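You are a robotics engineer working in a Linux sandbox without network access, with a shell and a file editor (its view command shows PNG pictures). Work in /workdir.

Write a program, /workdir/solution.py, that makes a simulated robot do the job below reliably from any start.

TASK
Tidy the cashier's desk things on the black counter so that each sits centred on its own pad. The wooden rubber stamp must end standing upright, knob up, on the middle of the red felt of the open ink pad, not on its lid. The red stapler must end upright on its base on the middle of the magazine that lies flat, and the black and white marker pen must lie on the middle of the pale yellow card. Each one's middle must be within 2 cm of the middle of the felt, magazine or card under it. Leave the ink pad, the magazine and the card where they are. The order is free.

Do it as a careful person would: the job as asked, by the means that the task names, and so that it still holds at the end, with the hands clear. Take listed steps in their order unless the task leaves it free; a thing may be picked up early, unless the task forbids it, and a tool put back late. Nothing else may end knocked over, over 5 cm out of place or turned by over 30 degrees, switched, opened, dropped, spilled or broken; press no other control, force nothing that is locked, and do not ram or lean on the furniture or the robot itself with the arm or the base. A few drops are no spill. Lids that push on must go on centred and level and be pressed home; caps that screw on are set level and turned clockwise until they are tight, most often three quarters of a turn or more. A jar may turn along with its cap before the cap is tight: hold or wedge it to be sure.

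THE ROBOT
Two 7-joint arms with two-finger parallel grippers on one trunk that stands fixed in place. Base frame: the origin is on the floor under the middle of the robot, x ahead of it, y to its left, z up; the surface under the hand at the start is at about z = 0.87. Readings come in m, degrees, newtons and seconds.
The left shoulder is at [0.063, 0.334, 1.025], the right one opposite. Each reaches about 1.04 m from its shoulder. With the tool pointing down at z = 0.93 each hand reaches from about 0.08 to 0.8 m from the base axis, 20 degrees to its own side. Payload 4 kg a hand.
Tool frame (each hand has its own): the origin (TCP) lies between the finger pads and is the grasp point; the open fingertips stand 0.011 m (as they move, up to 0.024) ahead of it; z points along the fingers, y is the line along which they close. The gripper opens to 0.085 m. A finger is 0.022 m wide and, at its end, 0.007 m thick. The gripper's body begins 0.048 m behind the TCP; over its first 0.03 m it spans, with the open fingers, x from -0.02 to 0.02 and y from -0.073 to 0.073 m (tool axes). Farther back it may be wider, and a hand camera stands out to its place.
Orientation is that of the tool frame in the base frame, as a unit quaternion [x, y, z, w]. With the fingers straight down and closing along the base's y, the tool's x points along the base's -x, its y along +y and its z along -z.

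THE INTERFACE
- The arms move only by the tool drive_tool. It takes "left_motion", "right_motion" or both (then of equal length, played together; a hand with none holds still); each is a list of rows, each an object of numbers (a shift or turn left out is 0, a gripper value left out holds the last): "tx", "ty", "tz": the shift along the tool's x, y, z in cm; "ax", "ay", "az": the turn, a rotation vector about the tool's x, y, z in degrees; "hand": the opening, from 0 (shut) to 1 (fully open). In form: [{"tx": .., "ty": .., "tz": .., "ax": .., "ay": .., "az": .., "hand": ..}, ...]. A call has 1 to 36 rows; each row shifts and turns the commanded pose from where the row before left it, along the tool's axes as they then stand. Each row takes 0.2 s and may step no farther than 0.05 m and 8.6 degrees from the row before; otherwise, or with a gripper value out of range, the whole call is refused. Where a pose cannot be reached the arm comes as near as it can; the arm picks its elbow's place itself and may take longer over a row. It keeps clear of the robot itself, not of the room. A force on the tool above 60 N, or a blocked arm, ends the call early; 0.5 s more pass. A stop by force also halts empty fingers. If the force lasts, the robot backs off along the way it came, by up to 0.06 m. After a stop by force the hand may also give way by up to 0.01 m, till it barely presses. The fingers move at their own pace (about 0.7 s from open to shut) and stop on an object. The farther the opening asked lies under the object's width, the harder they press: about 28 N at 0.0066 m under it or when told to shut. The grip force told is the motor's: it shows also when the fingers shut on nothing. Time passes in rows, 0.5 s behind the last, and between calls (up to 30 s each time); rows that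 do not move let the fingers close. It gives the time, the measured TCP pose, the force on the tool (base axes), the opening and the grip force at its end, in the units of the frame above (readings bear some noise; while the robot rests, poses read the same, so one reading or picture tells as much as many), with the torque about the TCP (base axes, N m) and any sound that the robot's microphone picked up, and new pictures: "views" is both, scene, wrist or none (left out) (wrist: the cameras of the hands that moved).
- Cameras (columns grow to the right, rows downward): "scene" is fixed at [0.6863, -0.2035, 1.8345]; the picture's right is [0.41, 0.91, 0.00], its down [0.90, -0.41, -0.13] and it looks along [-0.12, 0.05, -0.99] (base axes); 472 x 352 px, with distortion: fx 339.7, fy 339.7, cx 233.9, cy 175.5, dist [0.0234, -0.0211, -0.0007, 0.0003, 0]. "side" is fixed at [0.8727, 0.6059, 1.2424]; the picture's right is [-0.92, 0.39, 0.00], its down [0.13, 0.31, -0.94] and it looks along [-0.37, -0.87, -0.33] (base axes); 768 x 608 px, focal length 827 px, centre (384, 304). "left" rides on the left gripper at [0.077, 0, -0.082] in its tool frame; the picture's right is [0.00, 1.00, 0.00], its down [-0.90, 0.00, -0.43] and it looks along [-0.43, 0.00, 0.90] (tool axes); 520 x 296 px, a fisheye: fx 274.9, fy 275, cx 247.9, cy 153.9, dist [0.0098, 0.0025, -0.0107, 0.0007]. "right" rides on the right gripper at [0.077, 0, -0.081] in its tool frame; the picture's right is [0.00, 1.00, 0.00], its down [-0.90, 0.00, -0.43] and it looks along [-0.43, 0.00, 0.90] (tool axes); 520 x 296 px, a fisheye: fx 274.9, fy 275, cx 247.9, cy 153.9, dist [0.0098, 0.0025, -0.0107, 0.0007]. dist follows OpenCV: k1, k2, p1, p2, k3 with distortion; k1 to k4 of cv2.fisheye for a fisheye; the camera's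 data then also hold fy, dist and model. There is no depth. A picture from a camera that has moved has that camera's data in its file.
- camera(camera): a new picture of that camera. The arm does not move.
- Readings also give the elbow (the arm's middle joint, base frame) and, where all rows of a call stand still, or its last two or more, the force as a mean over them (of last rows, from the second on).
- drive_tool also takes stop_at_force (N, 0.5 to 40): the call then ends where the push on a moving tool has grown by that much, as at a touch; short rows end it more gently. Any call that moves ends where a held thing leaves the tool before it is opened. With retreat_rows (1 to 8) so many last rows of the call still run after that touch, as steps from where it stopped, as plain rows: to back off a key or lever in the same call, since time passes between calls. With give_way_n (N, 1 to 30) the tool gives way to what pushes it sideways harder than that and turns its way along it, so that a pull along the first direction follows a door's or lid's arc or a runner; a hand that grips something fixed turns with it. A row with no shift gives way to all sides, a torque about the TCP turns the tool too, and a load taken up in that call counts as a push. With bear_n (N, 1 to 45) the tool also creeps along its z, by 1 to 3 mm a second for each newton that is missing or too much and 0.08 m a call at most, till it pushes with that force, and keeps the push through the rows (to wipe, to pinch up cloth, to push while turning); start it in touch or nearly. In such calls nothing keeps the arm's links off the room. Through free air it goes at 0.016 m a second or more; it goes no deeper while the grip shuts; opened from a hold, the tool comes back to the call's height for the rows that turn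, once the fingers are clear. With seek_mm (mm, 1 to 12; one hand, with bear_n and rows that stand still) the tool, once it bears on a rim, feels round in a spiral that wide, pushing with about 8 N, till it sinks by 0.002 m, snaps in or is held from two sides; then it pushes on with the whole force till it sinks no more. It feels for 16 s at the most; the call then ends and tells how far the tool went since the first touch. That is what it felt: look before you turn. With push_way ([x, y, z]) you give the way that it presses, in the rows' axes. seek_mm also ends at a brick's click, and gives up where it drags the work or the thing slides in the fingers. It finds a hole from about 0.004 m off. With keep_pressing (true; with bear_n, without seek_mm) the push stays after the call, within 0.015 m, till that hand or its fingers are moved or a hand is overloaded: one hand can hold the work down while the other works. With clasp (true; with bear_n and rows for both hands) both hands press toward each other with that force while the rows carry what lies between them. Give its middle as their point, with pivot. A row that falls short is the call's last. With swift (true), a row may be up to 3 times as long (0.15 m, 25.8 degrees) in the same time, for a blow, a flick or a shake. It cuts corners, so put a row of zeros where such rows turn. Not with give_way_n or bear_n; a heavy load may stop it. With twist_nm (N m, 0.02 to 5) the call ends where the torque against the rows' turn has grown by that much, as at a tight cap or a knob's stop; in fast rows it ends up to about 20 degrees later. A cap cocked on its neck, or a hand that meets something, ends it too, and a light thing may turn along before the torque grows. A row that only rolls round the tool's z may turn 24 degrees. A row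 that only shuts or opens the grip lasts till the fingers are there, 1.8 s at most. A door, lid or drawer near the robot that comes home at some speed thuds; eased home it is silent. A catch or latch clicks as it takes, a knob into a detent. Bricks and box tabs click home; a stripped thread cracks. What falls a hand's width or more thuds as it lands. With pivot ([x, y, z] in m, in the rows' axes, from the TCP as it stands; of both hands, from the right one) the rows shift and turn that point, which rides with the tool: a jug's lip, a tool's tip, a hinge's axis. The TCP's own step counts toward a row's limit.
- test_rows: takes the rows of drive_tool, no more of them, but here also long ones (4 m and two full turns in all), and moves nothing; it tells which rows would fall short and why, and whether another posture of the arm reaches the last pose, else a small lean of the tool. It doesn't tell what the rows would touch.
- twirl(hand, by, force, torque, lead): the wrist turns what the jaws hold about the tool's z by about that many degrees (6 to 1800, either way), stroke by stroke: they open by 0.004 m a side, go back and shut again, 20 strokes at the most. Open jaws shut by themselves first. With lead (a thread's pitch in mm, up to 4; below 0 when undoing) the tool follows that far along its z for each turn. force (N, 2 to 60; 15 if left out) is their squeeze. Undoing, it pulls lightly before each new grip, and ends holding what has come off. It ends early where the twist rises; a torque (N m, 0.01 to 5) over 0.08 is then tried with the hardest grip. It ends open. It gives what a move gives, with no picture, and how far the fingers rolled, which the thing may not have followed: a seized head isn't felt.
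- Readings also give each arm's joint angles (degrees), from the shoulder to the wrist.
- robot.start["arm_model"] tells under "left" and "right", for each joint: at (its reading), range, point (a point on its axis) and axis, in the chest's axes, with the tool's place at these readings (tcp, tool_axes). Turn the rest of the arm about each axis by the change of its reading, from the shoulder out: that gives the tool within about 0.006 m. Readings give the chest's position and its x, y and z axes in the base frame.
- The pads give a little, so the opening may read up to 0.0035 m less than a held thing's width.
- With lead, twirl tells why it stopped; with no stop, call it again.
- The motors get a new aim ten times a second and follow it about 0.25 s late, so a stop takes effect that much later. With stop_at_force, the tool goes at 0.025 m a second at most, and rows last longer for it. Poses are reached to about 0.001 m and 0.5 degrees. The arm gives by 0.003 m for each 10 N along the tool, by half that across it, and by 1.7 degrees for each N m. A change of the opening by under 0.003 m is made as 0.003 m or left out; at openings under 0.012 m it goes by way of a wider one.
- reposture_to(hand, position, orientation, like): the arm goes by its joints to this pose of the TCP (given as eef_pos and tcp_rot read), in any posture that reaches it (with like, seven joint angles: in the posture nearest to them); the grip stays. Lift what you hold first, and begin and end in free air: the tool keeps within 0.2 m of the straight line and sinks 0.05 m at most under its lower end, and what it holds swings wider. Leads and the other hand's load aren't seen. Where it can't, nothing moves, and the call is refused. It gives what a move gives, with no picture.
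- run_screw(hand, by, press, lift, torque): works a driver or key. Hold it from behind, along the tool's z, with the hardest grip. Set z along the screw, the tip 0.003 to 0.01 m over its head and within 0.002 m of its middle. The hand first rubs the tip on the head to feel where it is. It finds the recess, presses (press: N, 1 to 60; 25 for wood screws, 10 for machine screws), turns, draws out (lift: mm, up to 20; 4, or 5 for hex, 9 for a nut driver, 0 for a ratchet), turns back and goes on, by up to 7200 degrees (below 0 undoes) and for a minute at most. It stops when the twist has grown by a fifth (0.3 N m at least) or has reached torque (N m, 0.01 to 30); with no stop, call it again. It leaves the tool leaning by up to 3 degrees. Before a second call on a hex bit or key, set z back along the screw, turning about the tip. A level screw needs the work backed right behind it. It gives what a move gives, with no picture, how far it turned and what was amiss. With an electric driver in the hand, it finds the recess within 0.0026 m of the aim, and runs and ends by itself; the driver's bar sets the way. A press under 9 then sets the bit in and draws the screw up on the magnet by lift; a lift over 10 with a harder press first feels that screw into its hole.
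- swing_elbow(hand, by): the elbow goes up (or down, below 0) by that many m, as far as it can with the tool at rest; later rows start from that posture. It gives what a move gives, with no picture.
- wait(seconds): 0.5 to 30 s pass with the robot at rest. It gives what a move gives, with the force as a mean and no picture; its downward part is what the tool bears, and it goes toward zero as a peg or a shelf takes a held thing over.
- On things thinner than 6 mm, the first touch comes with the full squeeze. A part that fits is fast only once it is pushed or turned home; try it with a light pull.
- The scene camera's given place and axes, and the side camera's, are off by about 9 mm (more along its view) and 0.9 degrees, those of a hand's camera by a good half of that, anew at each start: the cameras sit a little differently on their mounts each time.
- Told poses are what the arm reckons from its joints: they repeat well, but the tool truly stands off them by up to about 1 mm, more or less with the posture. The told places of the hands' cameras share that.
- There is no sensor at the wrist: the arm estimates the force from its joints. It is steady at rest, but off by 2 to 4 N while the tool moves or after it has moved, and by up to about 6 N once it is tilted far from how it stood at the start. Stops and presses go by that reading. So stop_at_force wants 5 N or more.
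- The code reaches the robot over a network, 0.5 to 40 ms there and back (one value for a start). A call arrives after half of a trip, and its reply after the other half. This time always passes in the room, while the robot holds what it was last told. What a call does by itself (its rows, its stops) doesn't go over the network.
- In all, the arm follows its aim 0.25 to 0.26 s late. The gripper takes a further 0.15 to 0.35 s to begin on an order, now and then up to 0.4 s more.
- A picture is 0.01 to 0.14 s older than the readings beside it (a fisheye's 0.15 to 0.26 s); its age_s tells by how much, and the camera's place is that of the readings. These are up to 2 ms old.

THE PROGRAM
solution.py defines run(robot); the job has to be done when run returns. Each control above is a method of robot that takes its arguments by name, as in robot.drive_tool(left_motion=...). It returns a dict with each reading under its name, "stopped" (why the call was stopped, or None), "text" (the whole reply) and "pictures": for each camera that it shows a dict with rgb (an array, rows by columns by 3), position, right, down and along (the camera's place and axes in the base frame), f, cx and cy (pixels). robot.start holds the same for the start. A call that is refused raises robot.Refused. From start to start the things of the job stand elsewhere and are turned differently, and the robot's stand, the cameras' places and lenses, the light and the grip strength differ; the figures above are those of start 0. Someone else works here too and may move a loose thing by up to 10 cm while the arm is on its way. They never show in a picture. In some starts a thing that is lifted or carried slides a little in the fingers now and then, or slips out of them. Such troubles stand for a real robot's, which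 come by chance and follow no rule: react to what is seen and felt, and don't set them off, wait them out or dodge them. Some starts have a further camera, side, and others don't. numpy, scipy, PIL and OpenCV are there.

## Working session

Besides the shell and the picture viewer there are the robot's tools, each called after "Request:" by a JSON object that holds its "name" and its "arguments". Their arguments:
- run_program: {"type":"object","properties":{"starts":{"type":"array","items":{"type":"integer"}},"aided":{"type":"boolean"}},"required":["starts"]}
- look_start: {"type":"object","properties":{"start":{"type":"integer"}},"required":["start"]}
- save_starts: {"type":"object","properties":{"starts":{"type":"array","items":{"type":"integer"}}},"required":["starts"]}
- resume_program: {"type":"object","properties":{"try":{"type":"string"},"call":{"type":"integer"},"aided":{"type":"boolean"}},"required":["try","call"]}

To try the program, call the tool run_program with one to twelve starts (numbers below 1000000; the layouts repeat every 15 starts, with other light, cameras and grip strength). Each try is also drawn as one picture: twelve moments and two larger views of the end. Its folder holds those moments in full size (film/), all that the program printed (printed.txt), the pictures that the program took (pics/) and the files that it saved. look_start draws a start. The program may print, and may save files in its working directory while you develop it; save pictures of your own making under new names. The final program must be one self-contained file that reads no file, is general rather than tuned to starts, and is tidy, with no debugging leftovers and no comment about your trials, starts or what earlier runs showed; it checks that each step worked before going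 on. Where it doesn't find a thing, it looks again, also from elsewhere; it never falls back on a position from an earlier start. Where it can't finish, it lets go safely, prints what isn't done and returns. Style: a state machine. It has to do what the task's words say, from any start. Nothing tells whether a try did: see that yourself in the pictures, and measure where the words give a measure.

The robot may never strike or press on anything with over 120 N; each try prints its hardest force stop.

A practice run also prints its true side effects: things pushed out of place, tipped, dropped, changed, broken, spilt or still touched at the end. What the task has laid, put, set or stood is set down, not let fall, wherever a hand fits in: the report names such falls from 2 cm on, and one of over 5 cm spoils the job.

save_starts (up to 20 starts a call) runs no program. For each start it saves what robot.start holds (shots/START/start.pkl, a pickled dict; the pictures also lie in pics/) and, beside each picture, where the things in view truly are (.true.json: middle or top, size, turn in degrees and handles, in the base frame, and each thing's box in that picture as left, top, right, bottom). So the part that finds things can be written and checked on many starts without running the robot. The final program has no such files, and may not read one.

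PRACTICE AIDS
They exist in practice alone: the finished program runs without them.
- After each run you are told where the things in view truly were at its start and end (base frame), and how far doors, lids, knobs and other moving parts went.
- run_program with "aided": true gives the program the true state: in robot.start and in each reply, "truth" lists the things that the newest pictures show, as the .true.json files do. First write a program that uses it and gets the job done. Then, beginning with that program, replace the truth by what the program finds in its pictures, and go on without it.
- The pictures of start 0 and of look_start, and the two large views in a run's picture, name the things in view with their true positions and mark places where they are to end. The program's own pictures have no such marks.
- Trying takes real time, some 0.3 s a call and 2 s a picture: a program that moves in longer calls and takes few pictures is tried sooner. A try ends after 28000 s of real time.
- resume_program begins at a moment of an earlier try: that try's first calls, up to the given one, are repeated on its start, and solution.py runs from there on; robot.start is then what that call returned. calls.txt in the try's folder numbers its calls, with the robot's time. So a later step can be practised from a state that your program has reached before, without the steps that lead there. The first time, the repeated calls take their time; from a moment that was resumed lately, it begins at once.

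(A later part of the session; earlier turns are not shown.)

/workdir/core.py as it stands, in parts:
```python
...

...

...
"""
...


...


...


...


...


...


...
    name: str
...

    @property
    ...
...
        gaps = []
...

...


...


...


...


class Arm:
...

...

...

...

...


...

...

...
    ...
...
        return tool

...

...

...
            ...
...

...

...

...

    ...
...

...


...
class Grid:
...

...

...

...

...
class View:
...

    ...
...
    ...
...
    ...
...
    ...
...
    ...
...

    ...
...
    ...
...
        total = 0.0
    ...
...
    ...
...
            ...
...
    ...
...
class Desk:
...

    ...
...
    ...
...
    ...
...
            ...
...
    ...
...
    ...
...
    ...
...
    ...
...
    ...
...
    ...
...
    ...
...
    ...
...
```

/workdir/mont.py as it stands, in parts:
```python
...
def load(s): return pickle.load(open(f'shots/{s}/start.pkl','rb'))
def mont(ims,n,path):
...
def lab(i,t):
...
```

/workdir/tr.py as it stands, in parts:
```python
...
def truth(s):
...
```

```bash
mkdir -p /workdir/src; cd /workdir/src; cat > 1_models.py <<'E'
"""Put the stamp on the ink pad's felt, the stapler on the magazine and the marker on the card.

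The cameras are calibrated against each other on the print that lies on the counter. Things are
found by fitting the outlines of simple solid models to colour maps. A state machine moves one
thing at a time, looks again before each grip and each setting down, and measures the result.

Lengths are in metres and angles in degrees. A frame is a 4 x 4 matrix; a pose of the tool is
[x, y, z, heading, pitch, roll], where the heading is the side on which the hand's camera sits.
"""
import itertools
from dataclasses import dataclass, field
from enum import Enum, auto

import cv2
import numpy as np
from scipy import ndimage, optimize, stats
from scipy.spatial.transform import Rotation

COUNTER_Z = 0.87
FULL_GAP = 0.085
SIDE = {"right": -1, "left": 1}
OTHER = {"right": "left", "left": "right"}


class Setback(Exception):
    """A step did not work out."""


# ---------------------------------------------------------------------------------- geometry

def frame(x=0.0, y=0.0, z=0.0, yaw=0.0, pitch=0.0, roll=0.0):
    """Frames from a shift and turns about z, y and x; the arguments may be arrays."""
    values = np.stack(np.broadcast_arrays(x, y, z, yaw, pitch, roll), axis=-1)
    rows = values.reshape(-1, 6)
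    frames = np.tile(np.eye(4), (len(rows), 1, 1))
    frames[:, :3, 3] = rows[:, :3]
    frames[:, :3, :3] = Rotation.from_euler("ZYX", rows[:, 3:], degrees=True).as_matrix()
    return frames.reshape(values.shape[:-1] + (4, 4))


FINGERS_DOWN = frame(roll=180)


def tool_frame(poses):
    return frame(*np.moveaxis(np.asarray(poses, float), -1, 0)) @ FINGERS_DOWN


def carried(frames, points):
    """Points given in a frame (or in each of many), in the frame's parent."""
    return points @ np.swapaxes(frames[..., :3, :3], -1, -2) + frames[..., None, :3, 3]


def inverse(frames):
    return np.linalg.inv(frames)


def length(vectors):
    return np.linalg.norm(vectors, axis=-1)


def angle(cosine):
    return np.degrees(np.arccos(np.clip(cosine, -1, 1)))


def yaw_of(frames):
    return np.degrees(np.arctan2(frames[..., 1, 0], frames[..., 0, 0]))


def tilt_of(frames):
    return angle(frames[..., 2, 2])


def alike(a, b, shift, turn):
    """Whether two frames agree within a distance and an angle."""
    step = inverse(a) @ b
    return length(step[:3, 3]) <= shift and angle((np.trace(step[:3, :3]) - 1) / 2) <= turn


def combinations(*axes):
    return np.array(list(itertools.product(*axes)), float)


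# ---------------------------------------------------------------------------------- the things

def block(half_x, half_y, bottom, top, x=0.0, y=0.0):
    return combinations((x - half_x, x + half_x), (y - half_y, y + half_y), (bottom, top))


def lathed(*profile):
    """Points of a body that is round about z, from (height, radius) pairs."""
    turns = np.linspace(0, 2 * np.pi, 16, endpoint=False)
    return np.array([(r * np.cos(t), r * np.sin(t), z) for z, r in profile for t in turns])


def rod(start, end, radius, height):
    return lathed((start, radius), (end, radius))[:, ::-1] + (0, 0, height)


def lofted(*sections):
    """Points of a body along x with a rounded back, from (x, half width, bottom, top)."""
    return np.array([(x, side * y, z) for x, half, bottom, top in sections for side in (-1, 1)
                     for y, z in ((half, bottom), (half, top - 0.007), (half - 0.006, top))])


@dataclass(eq=False)
class Thing:
    """A model of a thing, with its origin under its middle and x along its length."""
    name: str
    parts: list                 # (colour or None, points of a convex part); the first is the main
    solids: list                # (corners of a box, radius by which it is padded)
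    top: float = 0.0            # a pad's surface
    width: float = 0.0          # where a loose thing is gripped
    rests: list = field(default_factory=list)   # the ways it can lie when it has fallen over

    @property
    def colours(self):
        return list(dict.fromkeys(colour for colour, _ in self.parts if colour))

    @property
    def radius(self):
        return max(length(points[:, :2]).max() for _, points in self.parts)

    def distance(self, points):
        """From points in the thing's own frame to its solids."""
        gaps = []
        for corners, padding in self.solids:
            outside = np.maximum(corners.min(0) - points, points - corners.max(0))
            gaps.append(length(np.maximum(outside, 0)) - padding)
        return np.min(gaps, axis=0)

    def spheres(self):
        """Rows of [x, y, z, radius] that fill its solids."""
        return np.vstack([
            combinations(*(np.linspace(low, high, int(np.ceil((high - low) / 0.02)) + 1)
                           for low, high in zip(corners.min(0), corners.max(0))), [padding])
            for corners, padding in self.solids])


MAGAZINE = Thing("magazine", [("printed", block(0.13, 0.0975, 0.001, 0.007))],
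                 [(block(0.13, 0.0975, 0, 0.007), 0)], top=0.007)
CARD = Thing("card", [("pale", block(0.0635, 0.038, 0, 0.0004))],
             [(block(0.0635, 0.038, 0, 0.0004), 0)], top=0.0004)
INK_PAD = Thing("ink pad",
                [("red", block(0.05, 0.031, 0.013, 0.014)),
                 (None, block(0.055, 0.036, 0, 0.016)),
                 (None, block(0.055, 0.036, 0, 0.008, y=0.072))],
                [(block(0.055, 0.036, 0, 0.016), 0), (block(0.055, 0.036, 0, 0.01, y=0.072), 0)],
                top=0.014)
STAMP = Thing("stamp",
              [("wood", block(0.031, 0.0155, 0.004, 0.02)),
               ("wood", lathed((0.02, 0.0085), (0.04, 0.007))),
               ("wood", lathed((0.04, 0.007), (0.056, 0.014), (0.063, 0.0152), (0.07, 0.013),
                               (0.075, 0.008), (0.078, 0.002)))],
              [(block(0.031, 0.016, 0, 0.02), 0), (block(0, 0, 0.02, 0.05), 0.009),
               (block(0, 0, 0.06, 0.063), 0.015)],
              width=0.03,
              rests=[frame(y=0.03, z=0.016, roll=90), frame(x=-0.03, z=0.036, pitch=110)])
STAPLER = Thing("stapler",
                [("red", lofted((-0.067, 0.012, 0.042, 0.053), (-0.06, 0.016, 0.04, 0.057),
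                                (-0.03, 0.018, 0.036, 0.057), (0.01, 0.0175, 0.031, 0.053),
                                (0.064, 0.0155, 0.024, 0.041), (0.07, 0.012, 0.024, 0.036))),
                 (None, block(0.075, 0.019, 0, 0.008)),
                 (None, block(0.065, 0.013, 0.008, 0.035))],
                [(block(0.075, 0.019, 0, 0.04), 0), (block(0.05, 0.018, 0.04, 0.056, x=-0.017), 0)],
                width=0.036,
                rests=[frame(y=0.04, z=0.019, roll=90), frame(y=-0.04, z=0.019, roll=-90)])
MARKER = Thing("marker",
               [("pale", rod(-0.06, 0.02, 0.0085, 0.009)),
                ("black", rod(0.02, 0.0675, 0.009, 0.009)),
                (None, rod(-0.0675, -0.06, 0.007, 0.009))],
               [(block(0.06, 0, 0.009, 0.009), 0.009)], width=0.018)

PADS = (MAGAZINE, INK_PAD, CARD)
PAD_OF = {STAMP: INK_PAD, STAPLER: MAGAZINE, MARKER: CARD}


# ---------------------------------------------------------------------------------- the robot

def fingertip(gap):
    """How far the fingertips stand ahead of the TCP."""
    return np.interp(gap, (0.017, 0.034, 0.051, 0.068, 0.085), (0.024, 0.023, 0.0205, 0.0168, 0.011))


def hand_spheres(gap):
    """Rows of [x, y, z, radius] in the tool's frame that fill the hand and its wrist."""
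    tip, half = fingertip(gap), gap / 2
    finger = [combinations((-0.007, 0, 0.007), [half + 0.0045],
                           tip - np.linspace(0.0045, 0.036, 6), [0.0045])]
    for x in (-0.008, 0.008):
        knuckle = (x, half + 0.016, tip - 0.051, 0.012)
        finger.append(np.linspace(knuckle, (x, 0.048 + 0.15 * gap, -0.066, 0.012), 4))
        finger.append(np.linspace((x, half + 0.008, tip - 0.046, 0.011), (x, 0.012, -0.06, 0.012), 4))
    finger = np.vstack(finger)
    body = [(0, 0, -0.068, 0.02), (0, 0, -0.105, 0.042), (-0.04, 0, -0.105, 0.022),
            (0.055, 0, -0.11, 0.015), (0.082, 0, -0.093, 0.024)]
    return np.vstack([finger, finger * (1, -1, 1, 1), body,
                      combinations([0.055], (-0.03, 0, 0.03), [-0.15], [0.025]),
                      combinations([0], [0], np.linspace(-0.14, -0.31, 6), [0.05])])


def moved_spheres(frames, spheres):
    return np.column_stack([carried(frames, spheres[:, :3]), spheres[:, 3]])


def steps_along(path, step, turn):
    """Poses along a path of poses, which ease out of and into each corner."""
    poses = [path[0]]
    for start, end in zip(path, path[1:]):
        count = max(length((end - start)[:3]) / step, np.abs(end - start)[3:].sum() / turn)
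        if count > 0.01:
            pace = np.r_[0.4, np.ones(int(np.ceil(max(count - 0.8, 0)))), 0.4]
            poses.extend(start + np.outer(np.cumsum(pace) / pace.sum(), end - start))
    return np.array(poses)


class Arm:
    """What one arm can reach with its elbow up."""

    def __init__(self, hand, start):
        model = start["arm_model"][hand]
        points = np.array(model["point"] + [model["tcp"]])[[1, 3, 5, 7]]
        self.hand = hand
        self.shoulder = start["chest position"] + points[0] @ start["chest axes"]
        self.upper_arm, self.forearm, self.wrist_to_tcp = length(np.diff(points, axis=0))
        self.parked = np.array([0.32, SIDE[hand] * 0.36, COUNTER_Z + 0.34, 0, 0, 0])

    def posture(self, frames):
        """The wrist's place from the shoulder, and the angles of the three wrist joints."""
        across, along = frames[..., :3, :2], frames[..., :3, 2]
        wrist = frames[..., :3, 3] - self.wrist_to_tcp * along - self.shoulder
        span = length(wrist)
        droop = angle((span ** 2 + self.forearm ** 2 - self.upper_arm ** 2) / (2 * span * self.forearm))
        forearm = frame(yaw=np.degrees(np.arctan2(wrist[..., 1], wrist[..., 0])),
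                        pitch=angle(wrist[..., 2] / span) - 90 + droop)[..., :3, :3]
        ahead, left, up = np.moveaxis(np.einsum("...ij,...i->...j", forearm, along), -1, 0)
        x, y = np.moveaxis(np.einsum("...ij,...i->...j", across, forearm[..., 0]), -1, 0)
        return wrist, np.degrees(np.arctan2(left, -up)), angle(ahead), np.degrees(np.arctan2(y, x))

    def strain(self, frames, slack=0.0):
        """0 for easy frames, more near the arm's limits and infinite beyond them."""
        wrist, twist, bend, spin = self.posture(frames)
        span = length(wrist)
        links = [frames[..., :2, 3]] + [(self.shoulder + s * wrist)[..., :2] for s in (0.6, 0.8, 1)]
        from_other_hand = length(np.array(links) - self.parked[:2] * (1, -1)).min(axis=0)
        margins = np.array([(0.718 - span) / 0.03, (span - 0.3) / 0.05,
                            (length(wrist[..., :2]) - 0.2) / 0.05, (from_other_hand - 0.2) / 0.05,
                            (100 - np.abs(twist)) / 20, (bend - 22) / 15, (111 - bend) / 8,
                            (158 - np.abs(spin)) / 25])
        cost = (np.maximum(1 - margins, 0) ** 2).sum(axis=0)
        return np.where(margins.min(axis=0) < -slack, np.inf, cost)

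    def pose(self, frames, spin=None):
        """Tool frames as poses, with the heading that the last joint's range allows."""
        wrist, _, _, own_spin = self.posture(frames)
        middle = np.degrees(np.arctan2(wrist[..., 1], wrist[..., 0]))
        middle = middle + (own_spin if spin is None else spin)
        upright = frames @ FINGERS_DOWN
        angles = [(yaw_of(upright) - middle + 180) % 360 - 180 + middle,
                  angle(upright[..., 2, 0]) - 90,
                  np.degrees(np.arctan2(upright[..., 2, 1], upright[..., 2, 2]))]
        return np.concatenate([frames[..., :3, 3], np.stack(angles, axis=-1)], axis=-1)


class Driver:
    """Moves the robot and keeps its latest readings."""

    ROW_TIME = 0.2
    ROW_TURN = 7.0
    ROWS_PER_CALL = 36
    SETTLING_ROWS = [{"tx": 0.0}] * 3

    def __init__(self, robot):
        self.robot = robot
        self.reading = robot.start
        self.arms = {hand: Arm(hand, robot.start) for hand in SIDE}

    def frame(self, hand):
        tool = frame(*self.reading[f"{hand}_eef_pos"])
        tool[:3, :3] = Rotation.from_quat(self.reading[f"{hand}_tcp_rot"]).as_matrix()
        return tool

    def pose(self, hand):
        spin = -SIDE[hand] * self.reading[f"{hand}_joint angles"][6]
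        return self.arms[hand].pose(self.frame(hand), spin)

    def gap(self, hand):
        return self.reading[f"{hand}_finger_gap"]

    def spheres(self):
        """Both arms and hands as they stand."""
        spheres = []
        for hand, arm in self.arms.items():
            tool = self.frame(hand)
            joints = [arm.shoulder - (0, 0, 0.25), arm.shoulder, self.reading[f"{hand}_elbow"],
                      tool[:3, 3] - arm.wrist_to_tcp * tool[:3, 2]]
            spheres += [np.linspace([*a, 0.055], [*b, 0.055], 12) for a, b in zip(joints, joints[1:])]
            spheres.append(moved_spheres(tool, hand_spheres(self.gap(hand))))
        return np.vstack(spheres)

    def play(self, hand, rows, **options):
        """Run rows, and tell why they were stopped, if they were."""
        for first in range(0, len(rows), self.ROWS_PER_CALL):
            motion = {f"{hand}_motion": rows[first:first + self.ROWS_PER_CALL]}
            self.reading = self.robot.drive_tool(**motion, **options)
            if self.reading["stopped"]:
                return self.reading["stopped"].strip()
        return None

    def follow(self, hand, path, speed, **options):
        """Go through poses, and tell why the tool was stopped, if it was."""
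        frames = tool_frame(steps_along([self.pose(hand), *path], speed * self.ROW_TIME, self.ROW_TURN))
        rows = []
        for step in inverse(frames[:-1]) @ frames[1:]:
            values = np.r_[100 * step[:3, 3], Rotation.from_matrix(step[:3, :3]).as_rotvec(degrees=True)]
            rows.append(dict(zip(("tx", "ty", "tz", "ax", "ay", "az"), values.tolist())))
        return self.play(hand, rows, **options)

    def move(self, hand, path, speed=0.2, **options):
        """Go through poses, and make sure that the last one is reached."""
        stopped = self.follow(hand, path, speed, **options)
        if stopped or not alike(self.frame(hand), tool_frame(path[-1]), 0.008, 4):
            raise Setback(stopped or f"the {hand} hand fell short of its aim")

    def set_gap(self, hand, gap):
        self.play(hand, [{"hand": min(gap / FULL_GAP, 1.0)}] + self.SETTLING_ROWS)

    def raise_elbow(self, hand):
        """Bring the arm into its plain posture, with the tool where it is."""
        if abs(self.reading[f"{hand}_joint angles"][2]) > 25:
            self.reading = self.robot.reposture_to(
                hand=hand, position=self.reading[f"{hand}_eef_pos"],
                orientation=self.reading[f"{hand}_tcp_rot"], like=[0, 10, 0, 70, 0, 100, 0])

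    def look(self, hand):
        """Views of the scene camera and this hand's camera, once the arm has come to rest."""
        self.play(hand, self.SETTLING_ROWS, views="both")
        robot = self.spheres()
        return [View(name, self.reading["pictures"][name], robot) for name in ("scene", hand)]


E
cat > 2_vision.py <<'E'
# ---------------------------------------------------------------------------------- pictures

def ramp(values, low, high):
    return np.clip((values - low) / (high - low), 0, 1)


def disc(radius):
    size = 2 * max(int(round(radius)), 1) + 1
    return cv2.getStructuringElement(cv2.MORPH_ELLIPSE, (size, size))


def fill(canvas, outline, value=1):
    cv2.fillConvexPoly(canvas, np.round(outline * 16).astype(np.int32), value, cv2.LINE_8, 4)


class Grid:
    """Cells over the part of the counter's plane that the arms can work on."""

    def __init__(self, cell):
        self.cell = cell
        self.corner = np.array([0.2, -0.85])
        self.xy = self.corner + cell * np.moveaxis(np.indices((int(0.85 / cell), int(1.3 / cell))), 0, -1)

    def points(self, z):
        return np.dstack([self.xy, np.full(self.xy.shape[:2], z)])

    def read(self, values, points):
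        cells = np.round((points[..., :2] - self.corner) / self.cell).astype(int)
        cells = np.clip(cells, 0, np.array(values.shape) - 1)
        return values[cells[..., 0], cells[..., 1]]


GRID = Grid(0.004)


class View:
    """One picture with its camera, its colour maps and the pixels that the robot leaves free."""

    def __init__(self, camera, picture, robot):
        self.camera = camera
        self.rgb = np.ascontiguousarray(picture["rgb"])
        self.robot = robot
        self.fisheye = picture.get("model") == "fisheye"
        self.focal = np.array([picture["f"], picture.get("fy", picture["f"])])
        self.centre = np.array([picture["cx"], picture["cy"]])
        self.distortion = np.array(picture.get("dist", np.zeros(5)), float)
        self.told = frame(*picture["position"])
        self.told[:3, :3] = np.column_stack([picture["right"], picture["down"], picture["along"]])
        self.mount(np.eye(4))
        self.maps = self.colour_maps()

    def mount(self, correction):
        """Place the camera, and mark what the robot hides from it."""
        self.frame = self.told @ correction
        self.to_camera = inverse(self.frame)
        self.seen = np.ones(self.rgb.shape[:2], np.uint8)
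        centres = carried(self.to_camera, self.robot[:, :3])
        ranges = length(centres)
        radii = self.robot[:, 3] + 0.002 + 0.01 * ranges
        ahead = (ranges > radii) & (centres[:, 2] > 0.2 * ranges)
        sizes = self.focal[0] * np.arcsin(radii[ahead] / ranges[ahead])
        if not self.fisheye:
            sizes *= (ranges / centres[:, 2])[ahead] ** 1.5
        for pixel, size in zip(self.project(self.robot[ahead, :3]), sizes):
            cv2.circle(self.seen, np.round(pixel).astype(int).tolist(), int(size) + 1, 0, -1)

    def project(self, points):
        local = carried(self.to_camera, points)
        flat = local[..., :2] / np.maximum(local[..., 2:], 1e-3)
        radius = np.maximum(length(flat), 1e-9)[..., None]
        k = self.distortion
        if self.fisheye:
            bent = np.arctan(radius)
            bent = bent * np.polyval([*k[::-1], 1], bent ** 2)
        else:
            bent = np.minimum(radius, 5) * np.polyval([k[4], k[1], k[0], 1], np.minimum(radius, 1.2) ** 2)
        return flat * bent / radius * self.focal + self.centre

    def scale(self, point):
        """Pixels per metre at a point."""
        return self.focal[0] / length(point - self.frame[:3, 3])

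    def from_above(self, image, points):
        return cv2.remap(image, self.project(points).astype(np.float32), None, cv2.INTER_LINEAR)

    def colour_maps(self):
        """How well each pixel fits each colour (0 to 1), judged against the counter's grey."""
        rgb = cv2.GaussianBlur(self.rgb.astype(np.float32), (0, 0), 0.7) + 1
        light = rgb.mean(axis=2)
        dull = (np.ptp(rgb, axis=2) < 0.35 * light) & (light < 160) & (self.seen > 0)
        x, y = np.moveaxis(GRID.xy, -1, 0)
        middle = (np.abs(x - 0.6) < 0.26) & (np.abs(y + 0.15) < 0.38)
        middle &= self.from_above(dull.astype(np.float32), GRID.points(COUNTER_Z)) > 0.99
        samples = self.from_above(rgb, GRID.points(COUNTER_Z))[middle]
        grey = np.median(samples if len(samples) > 50 else rgb.reshape(-1, 3), axis=0)
        rgb /= grey
        hue, saturation, _ = cv2.split(cv2.cvtColor(rgb, cv2.COLOR_RGB2HSV))
        light = rgb.mean(axis=2)
        plain = ((saturation < 0.15) & (np.abs(light - 1.05) < 0.35) & dull).astype(np.float32)
        level = (cv2.blur(light * plain, (91, 91)) + 0.02) / (cv2.blur(plain, (91, 91)) + 0.02)
        rgb /= level[..., None]
        light, chroma = light / level, np.ptp(rgb, axis=2)

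        def hued(middle_hue, spread):
            return ramp(np.abs((hue - middle_hue + 180) % 360 - 180), spread + 3, spread - 3)

        printed = np.maximum(ramp(light, 1.4, 2.0), ramp(chroma, 0.2, 0.5))
        lettering = disc(0.002 * self.focal[0] / max(self.frame[2, 3] - COUNTER_Z, 0.1))
        return {"red": hued(2, 11) * ramp(chroma, 0.25, 0.75) * ramp(saturation, 0.2, 0.35),
                "wood": hued(29, 10) * ramp(chroma, 0.15, 0.45) * ramp(saturation, 0.2, 0.35),
                "blue": hued(215, 15) * ramp(chroma, 0.4, 0.7) * ramp(saturation, 0.45, 0.6),
                "pale": cv2.morphologyEx(ramp(rgb.min(axis=2), 1.25, 2.0), cv2.MORPH_CLOSE, lettering),
                "printed": cv2.morphologyEx(printed, cv2.MORPH_CLOSE, lettering),
                "black": cv2.morphologyEx(ramp(light, 0.95, 0.7), cv2.MORPH_CLOSE, lettering)}

    def outlines(self, thing, place):
        """(colour, outline in pixels) for each part of a thing."""
        pixels = self.project(carried(place, np.vstack([points for _, points in thing.parts])))
        ends = np.cumsum([len(points) for _, points in thing.parts])
        return [(colour, cv2.convexHull(part.astype(np.float32))[:, 0])
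                for (colour, _), part in zip(thing.parts, np.split(pixels, ends))]

    def silhouettes(self, places, margin=0.003):
        """The pixels that these things cover."""
        covered = np.zeros_like(self.seen)
        for thing, place in places.items():
            border = int(np.clip(2 * margin * self.scale(place[:3, 3]), 3, 40))
            for _, outline in self.outlines(thing, place):
                fill(covered, outline)
                cv2.polylines(covered, [np.round(outline).astype(np.int32)], True, 1, border)
        return covered


def calibrate(views, height_at):
    """Corrections of the cameras' mounts that make all views agree on the counter's features."""
    grid, sift = Grid(0.00125), cv2.SIFT_create()
    features = []
    for view in views:
        cells = grid.points(COUNTER_Z)
        usable = cv2.erode(view.from_above(view.seen, cells), disc(6)) & np.isfinite(height_at(cells))
        keys, descriptors = sift.detectAndCompute(view.from_above(view.rgb, cells), usable)
        if len(keys) > 10:
            xy = grid.corner + grid.cell * np.array([key.pt[::-1] for key in keys])
            points = np.column_stack([xy, np.full(len(xy), COUNTER_Z)])
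            features.append((view, points, carried(view.to_camera, points), descriptors))
    pairs = []
    for (a, points_a, rays_a, keys_a), (b, points_b, rays_b, keys_b) in itertools.combinations(features, 2):
        matches = [(best.queryIdx, best.trainIdx)
                   for best, second in cv2.BFMatcher().knnMatch(keys_a, keys_b, k=2)
                   if best.distance < 0.75 * second.distance
                   and length(points_a[best.queryIdx] - points_b[best.trainIdx]) < 0.07]
        if len(matches) > 5:
            in_a, in_b = np.transpose(matches)
            pairs.append((a, rays_a[in_a], b, rays_b[in_b], height_at(points_b[in_b])))
    if not pairs:
        return {}
    spread = np.array([0.004, 0.004, 0.005, 0.4, 0.4, 0.4])
    cameras = {"scene": 2 * spread, "left": spread, "right": spread}

    def corrections(values):
        return {camera: frame(*(row * cameras[camera])) for camera, row in zip(cameras, values.reshape(-1, 6))}

    def on_surface(camera, rays, heights):
        rays = rays @ camera[:3, :3].T
        return camera[:2, 3] + rays[:, :2] * ((heights - camera[2, 3]) / rays[:, 2])[:, None]

    def residuals(values):
        mounts = corrections(values)
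        misses = np.vstack([on_surface(a.told @ mounts[a.camera], rays_a, heights)
                            - on_surface(b.told @ mounts[b.camera], rays_b, heights)
                            for a, rays_a, b, rays_b, heights in pairs]) / 0.001
        return np.r_[(misses / (1 + length(misses)[:, None] ** 2) ** 0.4).ravel(), 2 * values]

    return corrections(optimize.least_squares(residuals, np.zeros(6 * len(cameras))).x)


class Finder:
    """Fits one thing's model to some views, given where the other things are."""

    def __init__(self, thing, views, others):
        self.thing = thing
        self.views = views
        self.seen, self.gains, self.unexplained = {}, {}, {}
        hiding = {other: place for other, place in others.items()
                  if other in PAD_OF or (other, thing) == (INK_PAD, STAPLER)}
        for view in views:
            self.seen[view] = view.seen & (1 - view.silhouettes(hiding))
            self.gains[view] = [(2 * view.maps[colour] - 1) * self.seen[view] for colour in thing.colours]
            self.unexplained[view] = view.maps[thing.colours[0]] * (1 - view.silhouettes(others))

    def drawn(self, view, place, border=0):
        """A window of the picture, and in it the number of the colour expected at each pixel."""
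        outlines = [(colour, outline) for colour, outline in view.outlines(self.thing, place) if colour]
        pixels = np.vstack([outline for _, outline in outlines])
        size = np.array(view.seen.shape[::-1])
        low = np.clip(pixels.min(axis=0).astype(int) - border - 1, 0, size - 1)
        high = np.clip(pixels.max(axis=0).astype(int) + border + 2, low + 1, size)
        labels = np.zeros((high - low)[::-1], np.uint8)
        for colour, outline in outlines:
            fill(labels, outline - low, self.thing.colours.index(colour) + 1)
        return np.s_[low[1]:high[1], low[0]:high[0]], labels

    def gain(self, place):
        """Pixels of the right colour less pixels of a wrong one."""
        total = 0.0
        for view in self.views:
            window, labels = self.drawn(view, place)
            total += sum(gains[window][labels == number].sum()
                         for number, gains in enumerate(self.gains[view], 1))
        return float(total)

    def judge(self, place):
        """How well the thing fits there (1 at best), and the largest share of it that a view shows."""
        sums = np.zeros((len(self.thing.colours) + 1, 2))
        shown = 0.0
        for view in self.views:
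            scale = min(view.scale(place[:3, 3]), 3000)
            window, labels = self.drawn(view, place, int(0.01 * scale) + 2)
            seen = self.seen[view][window] > 0
            rim = (cv2.dilate(labels, disc(0.01 * scale + 1)) > 0) & (cv2.dilate(labels, disc(0.002 * scale)) == 0)
            regions = [(self.unexplained[view], rim)]
            regions += [(view.maps[colour], labels == number) for number, colour in enumerate(self.thing.colours, 1)]
            sums += [(image[window][region & seen].sum(), (region & seen).sum()) for image, region in regions]
            whole = sum(cv2.contourArea(outline) for colour, outline in view.outlines(self.thing, place) if colour)
            shown = max(shown, ((labels > 0) & seen).sum() / max(whole, (labels > 0).sum(), 1))
        spill, main, *rest = sums[:, 0] / np.maximum(sums[:, 1], 1)
        lacking = sum(max(0.6 - share, 0) for share, count in zip(rest, sums[2:, 1]) if count > 20)
        return main - spill - lacking, shown

    def refine(self, placed, steps):
        """The best fitting of the places placed(*values), with the values starting from 0."""
        steps = np.asarray(steps)
        inertia = 0.003 * max(self.gain(placed(*0 * steps)), 100)
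        result = optimize.minimize(
            lambda values: inertia * length(values) - self.gain(placed(*values * steps)),
            0 * steps, method="Nelder-Mead",
            options={"initial_simplex": np.vstack([0 * steps, np.eye(len(steps))]) - 0.2,
                     "xatol": 0.04, "fatol": np.inf, "maxfev": 60 * len(steps)})
        return placed(*result.x * steps)

    def candidates(self, allowed, count=3):
        """Likely (x, y, yaw), from matching the thing's plan view all over the counter."""
        points = GRID.points(COUNTER_Z + self.thing.parts[0][1][:, 2].mean())
        weights = [3.0 if view.fisheye else 1.0 for view in self.views]

        def merged(images):
            return sum(w * view.from_above(np.float32(image), points)
                       for w, view, image in zip(weights, self.views, images))

        cover = np.maximum(merged(self.seen[view] for view in self.views), 1)
        maps = [merged(self.gains[view][i] for view in self.views) / cover for i in range(len(self.thing.colours))]
        spill = merged(self.unexplained[view] * self.seen[view] for view in self.views) / cover
        half = int(self.thing.radius / GRID.cell) + 5
        yaws, scores = np.arange(0, 360, 10), []
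        for yaw in yaws:
            labels = np.zeros((2 * half + 1, 2 * half + 1), np.uint8)
            for colour, part in self.thing.parts:
                if colour:
                    cells = carried(frame(yaw=yaw), part)[:, 1::-1] / GRID.cell + half
                    fill(labels, cv2.convexHull(np.float32(cells)), self.thing.colours.index(colour) + 1)
            rim = (cv2.dilate(labels, disc(3)) > 0) & (labels == 0)
            score = -2 * cv2.filter2D(spill, -1, rim / rim.sum())
            for number, gains in enumerate(maps, 1):
                score += cv2.filter2D(gains, -1, (labels == number) / (labels == number).sum()) / len(maps)
            scores.append(score)
        best, best_yaw = np.where(allowed, np.max(scores, axis=0), -np.inf), yaws[np.argmax(scores, axis=0)]
        best[cover <= 1 - 1e-3] = -np.inf
        best[cv2.blur(np.maximum(maps[0], 0), (9, 9)) < 0.05] = -np.inf
        for _ in range(count):
            cell = np.unravel_index(np.argmax(best), best.shape)
            if best[cell] > -0.6:
                yield (*GRID.xy[cell], best_yaw[cell])
            best[length(GRID.xy - GRID.xy[cell]) < 0.04] = -np.inf


# ---------------------------------------------------------------------------------- the counter

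class Desk:
    """What is known of the counter and of the things on it."""

    GOOD_FIT = 0.8
    LEAST_FIT = 0.6
    RAIL_HEIGHT = 0.04
    GOODS_HEIGHT = 0.28

    def __init__(self):
        self.mounts = {}
        self.places = {}
        self.past_near_rail = np.ones(GRID.xy.shape[:2])
        self.before_far_rail = np.ones(GRID.xy.shape[:2])
        self.foreign = np.zeros(GRID.xy.shape[:2], np.uint8)
        self.from_goods = np.ones(GRID.xy.shape[:2])

    @property
    def inside_rails(self):
        return np.minimum(self.past_near_rail, self.before_far_rail)

    def others(self, *things):
        return {other: place for other, place in self.places.items() if other not in things}

    def surface(self, points):
        """The height of what a thing would rest on at these points."""
        heights = np.full(points.shape[:-1], COUNTER_Z)
        for pad in PADS:
            if pad in self.places:
                local = np.abs(carried(inverse(self.places[pad]), points)[..., :2])
                above = (local < pad.solids[0][0].max(axis=0)[:2]).all(axis=-1)
                heights = np.where(above, np.maximum(heights, COUNTER_Z + pad.top), heights)
        return heights

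    def flat_surface(self, points):
        """The same, but infinite off the counter and near anything tall."""
        flat = (GRID.read(self.inside_rails, points) > 0.02) & (GRID.read(self.from_goods, points) > 0.03)
        for place in self.others(*PADS).values():
            flat &= length(points[..., :2] - place[:2, 3]) > 0.06
        return np.where(flat, self.surface(points), np.inf)

    def resting(self, thing, x, y, yaw):
        z = self.surface(np.array([[x, y, COUNTER_Z]]))[0] if thing in PAD_OF else COUNTER_Z
        return frame(x, y, z, yaw)

    def find_rails(self, views):
        """Fit a line to the inner edge of the blue rail on each long side of the counter."""
        points = GRID.points(COUNTER_Z + 0.015)
        x, y = np.moveaxis(GRID.xy, -1, 0)
        distances = []
        for outward in (-1, 1):
            edge = []
            for view in views:
                blue = (view.from_above(view.maps["blue"] * view.seen, points) > 0.5)
                reach = np.where(blue & (outward * (x - x.mean()) > 0.15), outward * x, np.inf).min(axis=0)
                edge += [(at, out) for at, out in zip(y[0, ::3], reach[::3]) if np.isfinite(out)]
            if len(edge) < 20:
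                raise Setback("the counter's edge is not in view")
            along, out = np.transpose(edge)
            slope, offset = stats.siegelslopes(out, along)
            distances.append(offset + slope * y - outward * x)
        self.past_near_rail, self.before_far_rail = distances

    def find_goods(self, views, places):
        """Map what stands on the counter apart from the things of the job."""
        points = GRID.points(COUNTER_Z)
        shown, bare = False, False
        for view in views:
            seen = view.from_above(np.float32(view.seen), points) > 0.99
            strange = view.maps["printed"] * (1 - view.silhouettes(places, 0.01))
            shown, bare = shown | seen, bare | seen & (view.from_above(strange, points) < 0.5)
        self.foreign = np.uint8(np.where(shown, ~bare, self.foreign) & (self.inside_rails > 0.015))
        goods = cv2.morphologyEx(cv2.morphologyEx(self.foreign, cv2.MORPH_CLOSE, disc(2)), cv2.MORPH_OPEN, disc(6))
        self.from_goods = ndimage.distance_transform_edt(goods == 0) * GRID.cell

    def fit(self, finder, x, y, yaw, rest):
        """(quality, share shown, place) of the best fit near a guess."""
        def placed(dx, dy, turn):
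            shift = frame(x, y, 0, yaw) @ (dx, dy, 0, 1)
            return self.resting(finder.thing, shift[0], shift[1], yaw + turn) @ rest
        place = finder.refine(placed, (0.008, 0.008, 0.4 / finder.thing.radius))
        return (*finder.judge(place), place)

    def locate(self, thing, views, others):
        """Where a thing is now: near where it was, elsewhere, or None."""
        finder, fits = Finder(thing, views, others), []
        rests = [np.eye(4)] + thing.rests
        if thing in self.places:
            before = self.places[thing]
            if finder.judge(before)[1] < 0.3:
                return before
            rest = max(rests, key=lambda way: way[2, :3] @ before[2, :3])
            level = before @ inverse(rest)
            fits.append(self.fit(finder, *level[:2, 3], yaw_of(level), rest))
            if thing is STAPLER:
                fits.append(self.fit(finder, *level[:2, 3], yaw_of(level) + 180, rest))

        def best():
            return max(fits, key=lambda fit: fit[0], default=(0, 0, None))

        if best()[0] < self.GOOD_FIT:
            for x, y, yaw in finder.candidates(self.inside_rails > 0):
                for rest in rests:
                    if best()[0] < self.GOOD_FIT:
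                        turns = (0, 90, 180, 270) if thing is STAMP else (0, 180) if thing is STAPLER else (0,)
                        found = [self.fit(finder, x, y, yaw + turn, rest) for turn in turns]
                        fits += [fit for fit in found if fit[1] > 0.5]
        quality, _, place = best()
        if quality < self.LEAST_FIT:
            return None
        return self.with_lid(place, views) if thing is INK_PAD else place

    def with_lid(self, place, views):
        """The ink pad's place, turned so that its lid lies where a lid's black rim shows."""
        rim = np.vstack([np.linspace((x, 0.045, 0.005), (x, 0.1, 0.005), 12) for x in (-0.053, 0.053)]
                        + [np.linspace((-0.05, 0.106, 0.005), (0.05, 0.106, 0.005), 20)])[None]
        options, blackness = (place, place @ frame(yaw=180)), []
        for option in options:
            points = carried(option, rim)
            black, seen = 0.0, 0.0
            for view in views:
                widened = cv2.dilate(view.maps["black"] * view.seen, disc(0.003 * view.scale(place[:3, 3])))
                black += view.from_above(widened * view.seen, points).sum()
                seen += float(view.from_above(view.seen, points).sum())
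            blackness.append((black + 3) / (seen + 10))
        return options[int(blackness[1] > blackness[0] + 0.1)]

    def update(self, views, held=None):
        """Take in new views; held gives the place of a thing that is in a hand."""
        held = held or {}
        for view in views:
            view.mount(self.mounts.get(view.camera, np.eye(4)))
        for thing in (*PADS, *PAD_OF):
            place = None if thing in held else self.locate(thing, views, {**self.others(thing), **held})
            if place is None:
                self.places.pop(thing, None)
            else:
                self.places[thing] = place
        self.find_goods(views, {**self.places, **held})

    def room(self, frames, spheres, without=()):
        """How near spheres that ride on each of some frames come to anything but the counter's top."""
        points, radii = carried(frames, spheres[:, :3]), spheres[:, 3]
        height = points[..., 2] - COUNTER_Z
        gaps = [np.maximum(GRID.read(self.inside_rails, points), height - self.RAIL_HEIGHT),
                GRID.read(self.before_far_rail, points) + 0.05,
                np.maximum(GRID.read(self.from_goods, points) - 0.025, height - self.GOODS_HEIGHT)]
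        gaps += [thing.distance(carried(inverse(place), points))
                 for thing, place in self.others(CARD, MAGAZINE, *without).items()]
        return (np.min(gaps, axis=0) - radii).min(axis=-1)

    def headroom(self, frames, spheres):
        """How high such spheres stay over the surface under them."""
        points = carried(frames, spheres[:, :3])
        return (points[..., 2] - spheres[:, 3] - self.surface(points)).min(axis=-1)

    def miss(self, thing):
        """How far an upright thing's middle is from its pad's; infinite if it is not so seen."""
        pad = PAD_OF[thing]
        if thing not in self.places or pad not in self.places or tilt_of(self.places[thing]) > 10:
            return np.inf
        return length(self.places[thing][:2, 3] - self.places[pad][:2, 3])


E
cd ..; cat src/1_models.py src/2_vision.py > core.py; cat > t1.py <<'E'
import sys,time,pickle
from core import *
from mont import *
from tr import truth
NAMES={STAMP:'rubber stamp',STAPLER:'stapler',MARKER:'marker pen',CARD:'rain check card',MAGAZINE:'ruttlemay magazine',INK_PAD:'ink pad top'}
class R: pass
def overlay(v,places,k=1):
    im=v.rgb.copy();im[v.seen==0]=(im[v.seen==0]*.7+(0,0,70)).astype('uint8')
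    im=cv2.resize(im,None,fx=k,fy=k)
    for t,p in places.items():
        for c,o in v.outlines(t,p):cv2.polylines(im,[np.round(((o+.5)*k-.5)*16).astype('i4')],True,(0,255,255) if c else (255,0,255),1,cv2.LINE_AA,4)
    return im
if __name__=='__main__':
  ims=[]
  for s in range(int(sys.argv[1]),int(sys.argv[2])):
    r=R();r.start=load(s);d=Driver(r);T=truth(s);t0=time.time()
    vs=[View(c,r.start['pictures'][c],d.spheres()) for c in('scene',)]
    k=Desk();k.find_rails(vs);k.update(vs);o=[]
    for t,n in NAMES.items():
        if t in k.places and n in T:
            p=k.places[t];e=(p[:2,3]-T[n].get('centre',T[n].get('top'))[:2])*1000;q,sh=Finder(t,vs,k.others(t)).judge(p)
            m=90 if t is MAGAZINE else 180 if t in(CARD,STAMP) else 360
            o.append(f"{t.name[:5]} {e[0]:3.0f},{e[1]:3.0f},{(yaw_of(p)-T[n]['yaw']+m/2)%m-m/2:3.0f} q{q:.2f}"+('T' if tilt_of(p)>5 else ''))
        else:o.append(t.name[:5]+' ---')
    print(s,'|'.join(o),f'{.2-k.past_near_rail[0,160]:.3f} {.2+k.before_far_rail[0,160]:.3f} {time.time()-t0:.1f}s')
    im=overlay(vs[0],k.places);P=GRID.points(.87)[(k.from_goods>0)&(k.from_goods<.005)]
    for u in vs[0].project(P):cv2.circle(im,u.astype(int).tolist(),0,(255,0,0))
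    ims.append(lab(im,s))
  v=View('left',r.start['pictures']['left'],d.spheres())
  mont(ims[2:7]+[overlay(v,k.places)],3,'tmp/a.png')
E
python3 t1.py 0 20
```

```text
0 stamp  -4, -5, -0 q0.95|stapl  -2, -4,176 q0.97|marke 333, 14,-159 q0.89|card 143,301, 63 q0.94|magaz  -4,-12,  1 q0.95|ink p  -2, -5,  1 q0.98 0.328 0.872 1.7s
1 stamp  -9, -8,  3 q0.95|stapl  -4,-12,  0 q0.97|marke 363,-39,-166 q0.92|card 401,339,-59 q0.94|magaz -10,-11, -0 q0.90|ink p  -6, -6,  1 q0.98 0.368 0.916 1.6s
2 stamp -23, 10, -2 q0.96|stapl -26, 10, -0 q0.97|marke 338,313,-159 q0.91|card 324,271,-61 q0.94|magaz -24, 13, -0 q0.98|ink p -23,  9,  0 q0.98 0.296 0.856 1.6s
3 stamp  -2, -4,  1 q0.96|stapl  -3,-11,  1 q0.98|marke 391,340,-59 q0.95|card 333,196,-86 q0.91|magaz  -5, -4,  0 q0.97|ink p   1, -6, -0 q0.99 0.320 0.877 1.6s
4 stamp  15,  5, -1 q0.96|stapl  13, -1,  1 q0.97|marke 440, 90,-162 q0.91|card 468,213, 13 q0.93|magaz  14,  6,  0 q0.99|ink p  16,  4,  1 q0.98 0.336 0.892 1.6s
5 stamp  -3, -4, -4 q0.96|stapl  -8, -4, -0 q0.98|marke 273,112,-165 q0.93|card 409,131,-34 q0.95|magaz  -4, -1, -0 q0.99|ink p  -6, -9, -0 q1.00 0.360 0.920 1.6s
6 stamp -10, -3,  4 q0.94|stapl  -6, -0, -1 q0.97|marke 288,  2,-163 q0.92|card 359, 71, 76 q0.88|magaz  47, -7, -2 q0.75|ink p -13, -4, -0 q0.99 0.312 0.857 1.6s
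7 stamp  25, -2, -0 q0.96|stapl  23, -3, -1 q0.97|marke 295,328,-158 q0.92|card 471,139, 21 q0.96|magaz  28,  1, -0 q0.98|ink p  26, -1, -1 q0.98 0.348 0.904 1.5s
8 stamp  -7, 21, -1 q0.95|stapl  -8, 22,  0 q0.98|marke 299, 35,-159 q0.86|card 396, 41, 24 q0.94|magaz  -9, 21, -0 q0.98|ink p  -7, 21, -1 q0.98 0.316 0.872 1.5s
9 stamp -10, -8,  1 q0.96|stapl -12, -5, -1 q0.97|marke 280,358,-166 q0.84|card 365,198, 62 q0.91|magaz  -8, -2, -0 q0.99|ink p -12, -7, -1 q0.99 0.307 0.869 1.5s
10 stamp   9,-15,  3 q0.96|stapl  -5,-12, -1 q0.97|marke 114,220,-164 q0.89|card 430,142,-83 q0.93|magaz   6, -5, -0 q0.99|ink p   6,-16, -0 q1.00 0.320 0.884 1.5s
11 stamp  -9, -3,  2 q0.96|stapl -14, -5, -0 q0.98|marke 227,254,-33 q0.91|card 421,423,-84 q0.92|magaz  -6, -2, -0 q0.97|ink p -11, -5, -1 q0.98 0.310 0.868 1.5s
12 stamp  -4,  7,  4 q0.95|stapl  -1, 11, -1 q0.98|marke 212,139,-168 q0.92|card 418,350, -4 q0.93|magaz  -6,  1,  0 q0.97|ink p  -5, 12, -0 q0.97 0.324 0.868 1.5s
13 stamp   3,  4,  0 q0.97|stapl   2,  6,  1 q0.97|marke 321,119,-158 q0.90|card 426,459,-32 q0.94|magaz   1,  6,  0 q0.98|ink p   5,  3, -0 q0.99 0.324 0.880 1.6s
14 stamp   2,-10, -6 q0.90|stapl   2,-12,  0 q0.94|marke ---|card 421,184, 27 q0.91|magaz  -6,-18,  1 q0.93|ink p   1, -9,  1 q0.98 0.332 0.877 1.6s
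15 stamp  -5,-10, -2 q0.95|stapl -13,-12,  0 q0.96|marke 326,154,-62 q0.91|card  -7, -8,  1 q0.99|magaz  -9, -3,  0 q0.98|ink p  -4,-10,  0 q0.99 0.312 0.880 1.5s
16 stamp  -7, -4,  3 q0.94|stapl -13, -4, -0 q0.96|marke 363,101,-47 q0.96|card  -9, -2, -0 q0.98|magaz  -6, -4,  0 q0.97|ink p  -8, -4,  0 q0.98 0.367 0.920 1.6s
17 stamp  15, -2,  2 q0.97|stapl   9, -9,  0 q0.96|marke 384,347,-17 q0.82|card 360,272,-55 q0.92|magaz  14,  2,  1 q0.98|ink p  16, -9, -1 q0.99 0.336 0.896 1.6s
18 stamp -11, -2,  2 q0.92|stapl  -0,  4,  0 q0.96|marke 385,200,-158 q0.89|card 322,192,-86 q0.93|magaz -12, -5,  1 q0.93|ink p  -6,  4,  1 q0.97 0.325 0.867 1.6s
19 stamp   4, -1,  0 q0.97|stapl  -6,-15, -1 q0.96|marke 431, 88,-164 q0.91|card 457,212, 12 q0.94|magaz   2,  4, -0 q0.98|ink p   3, -8,  1 q0.98 0.312 0.880 1.6s
```

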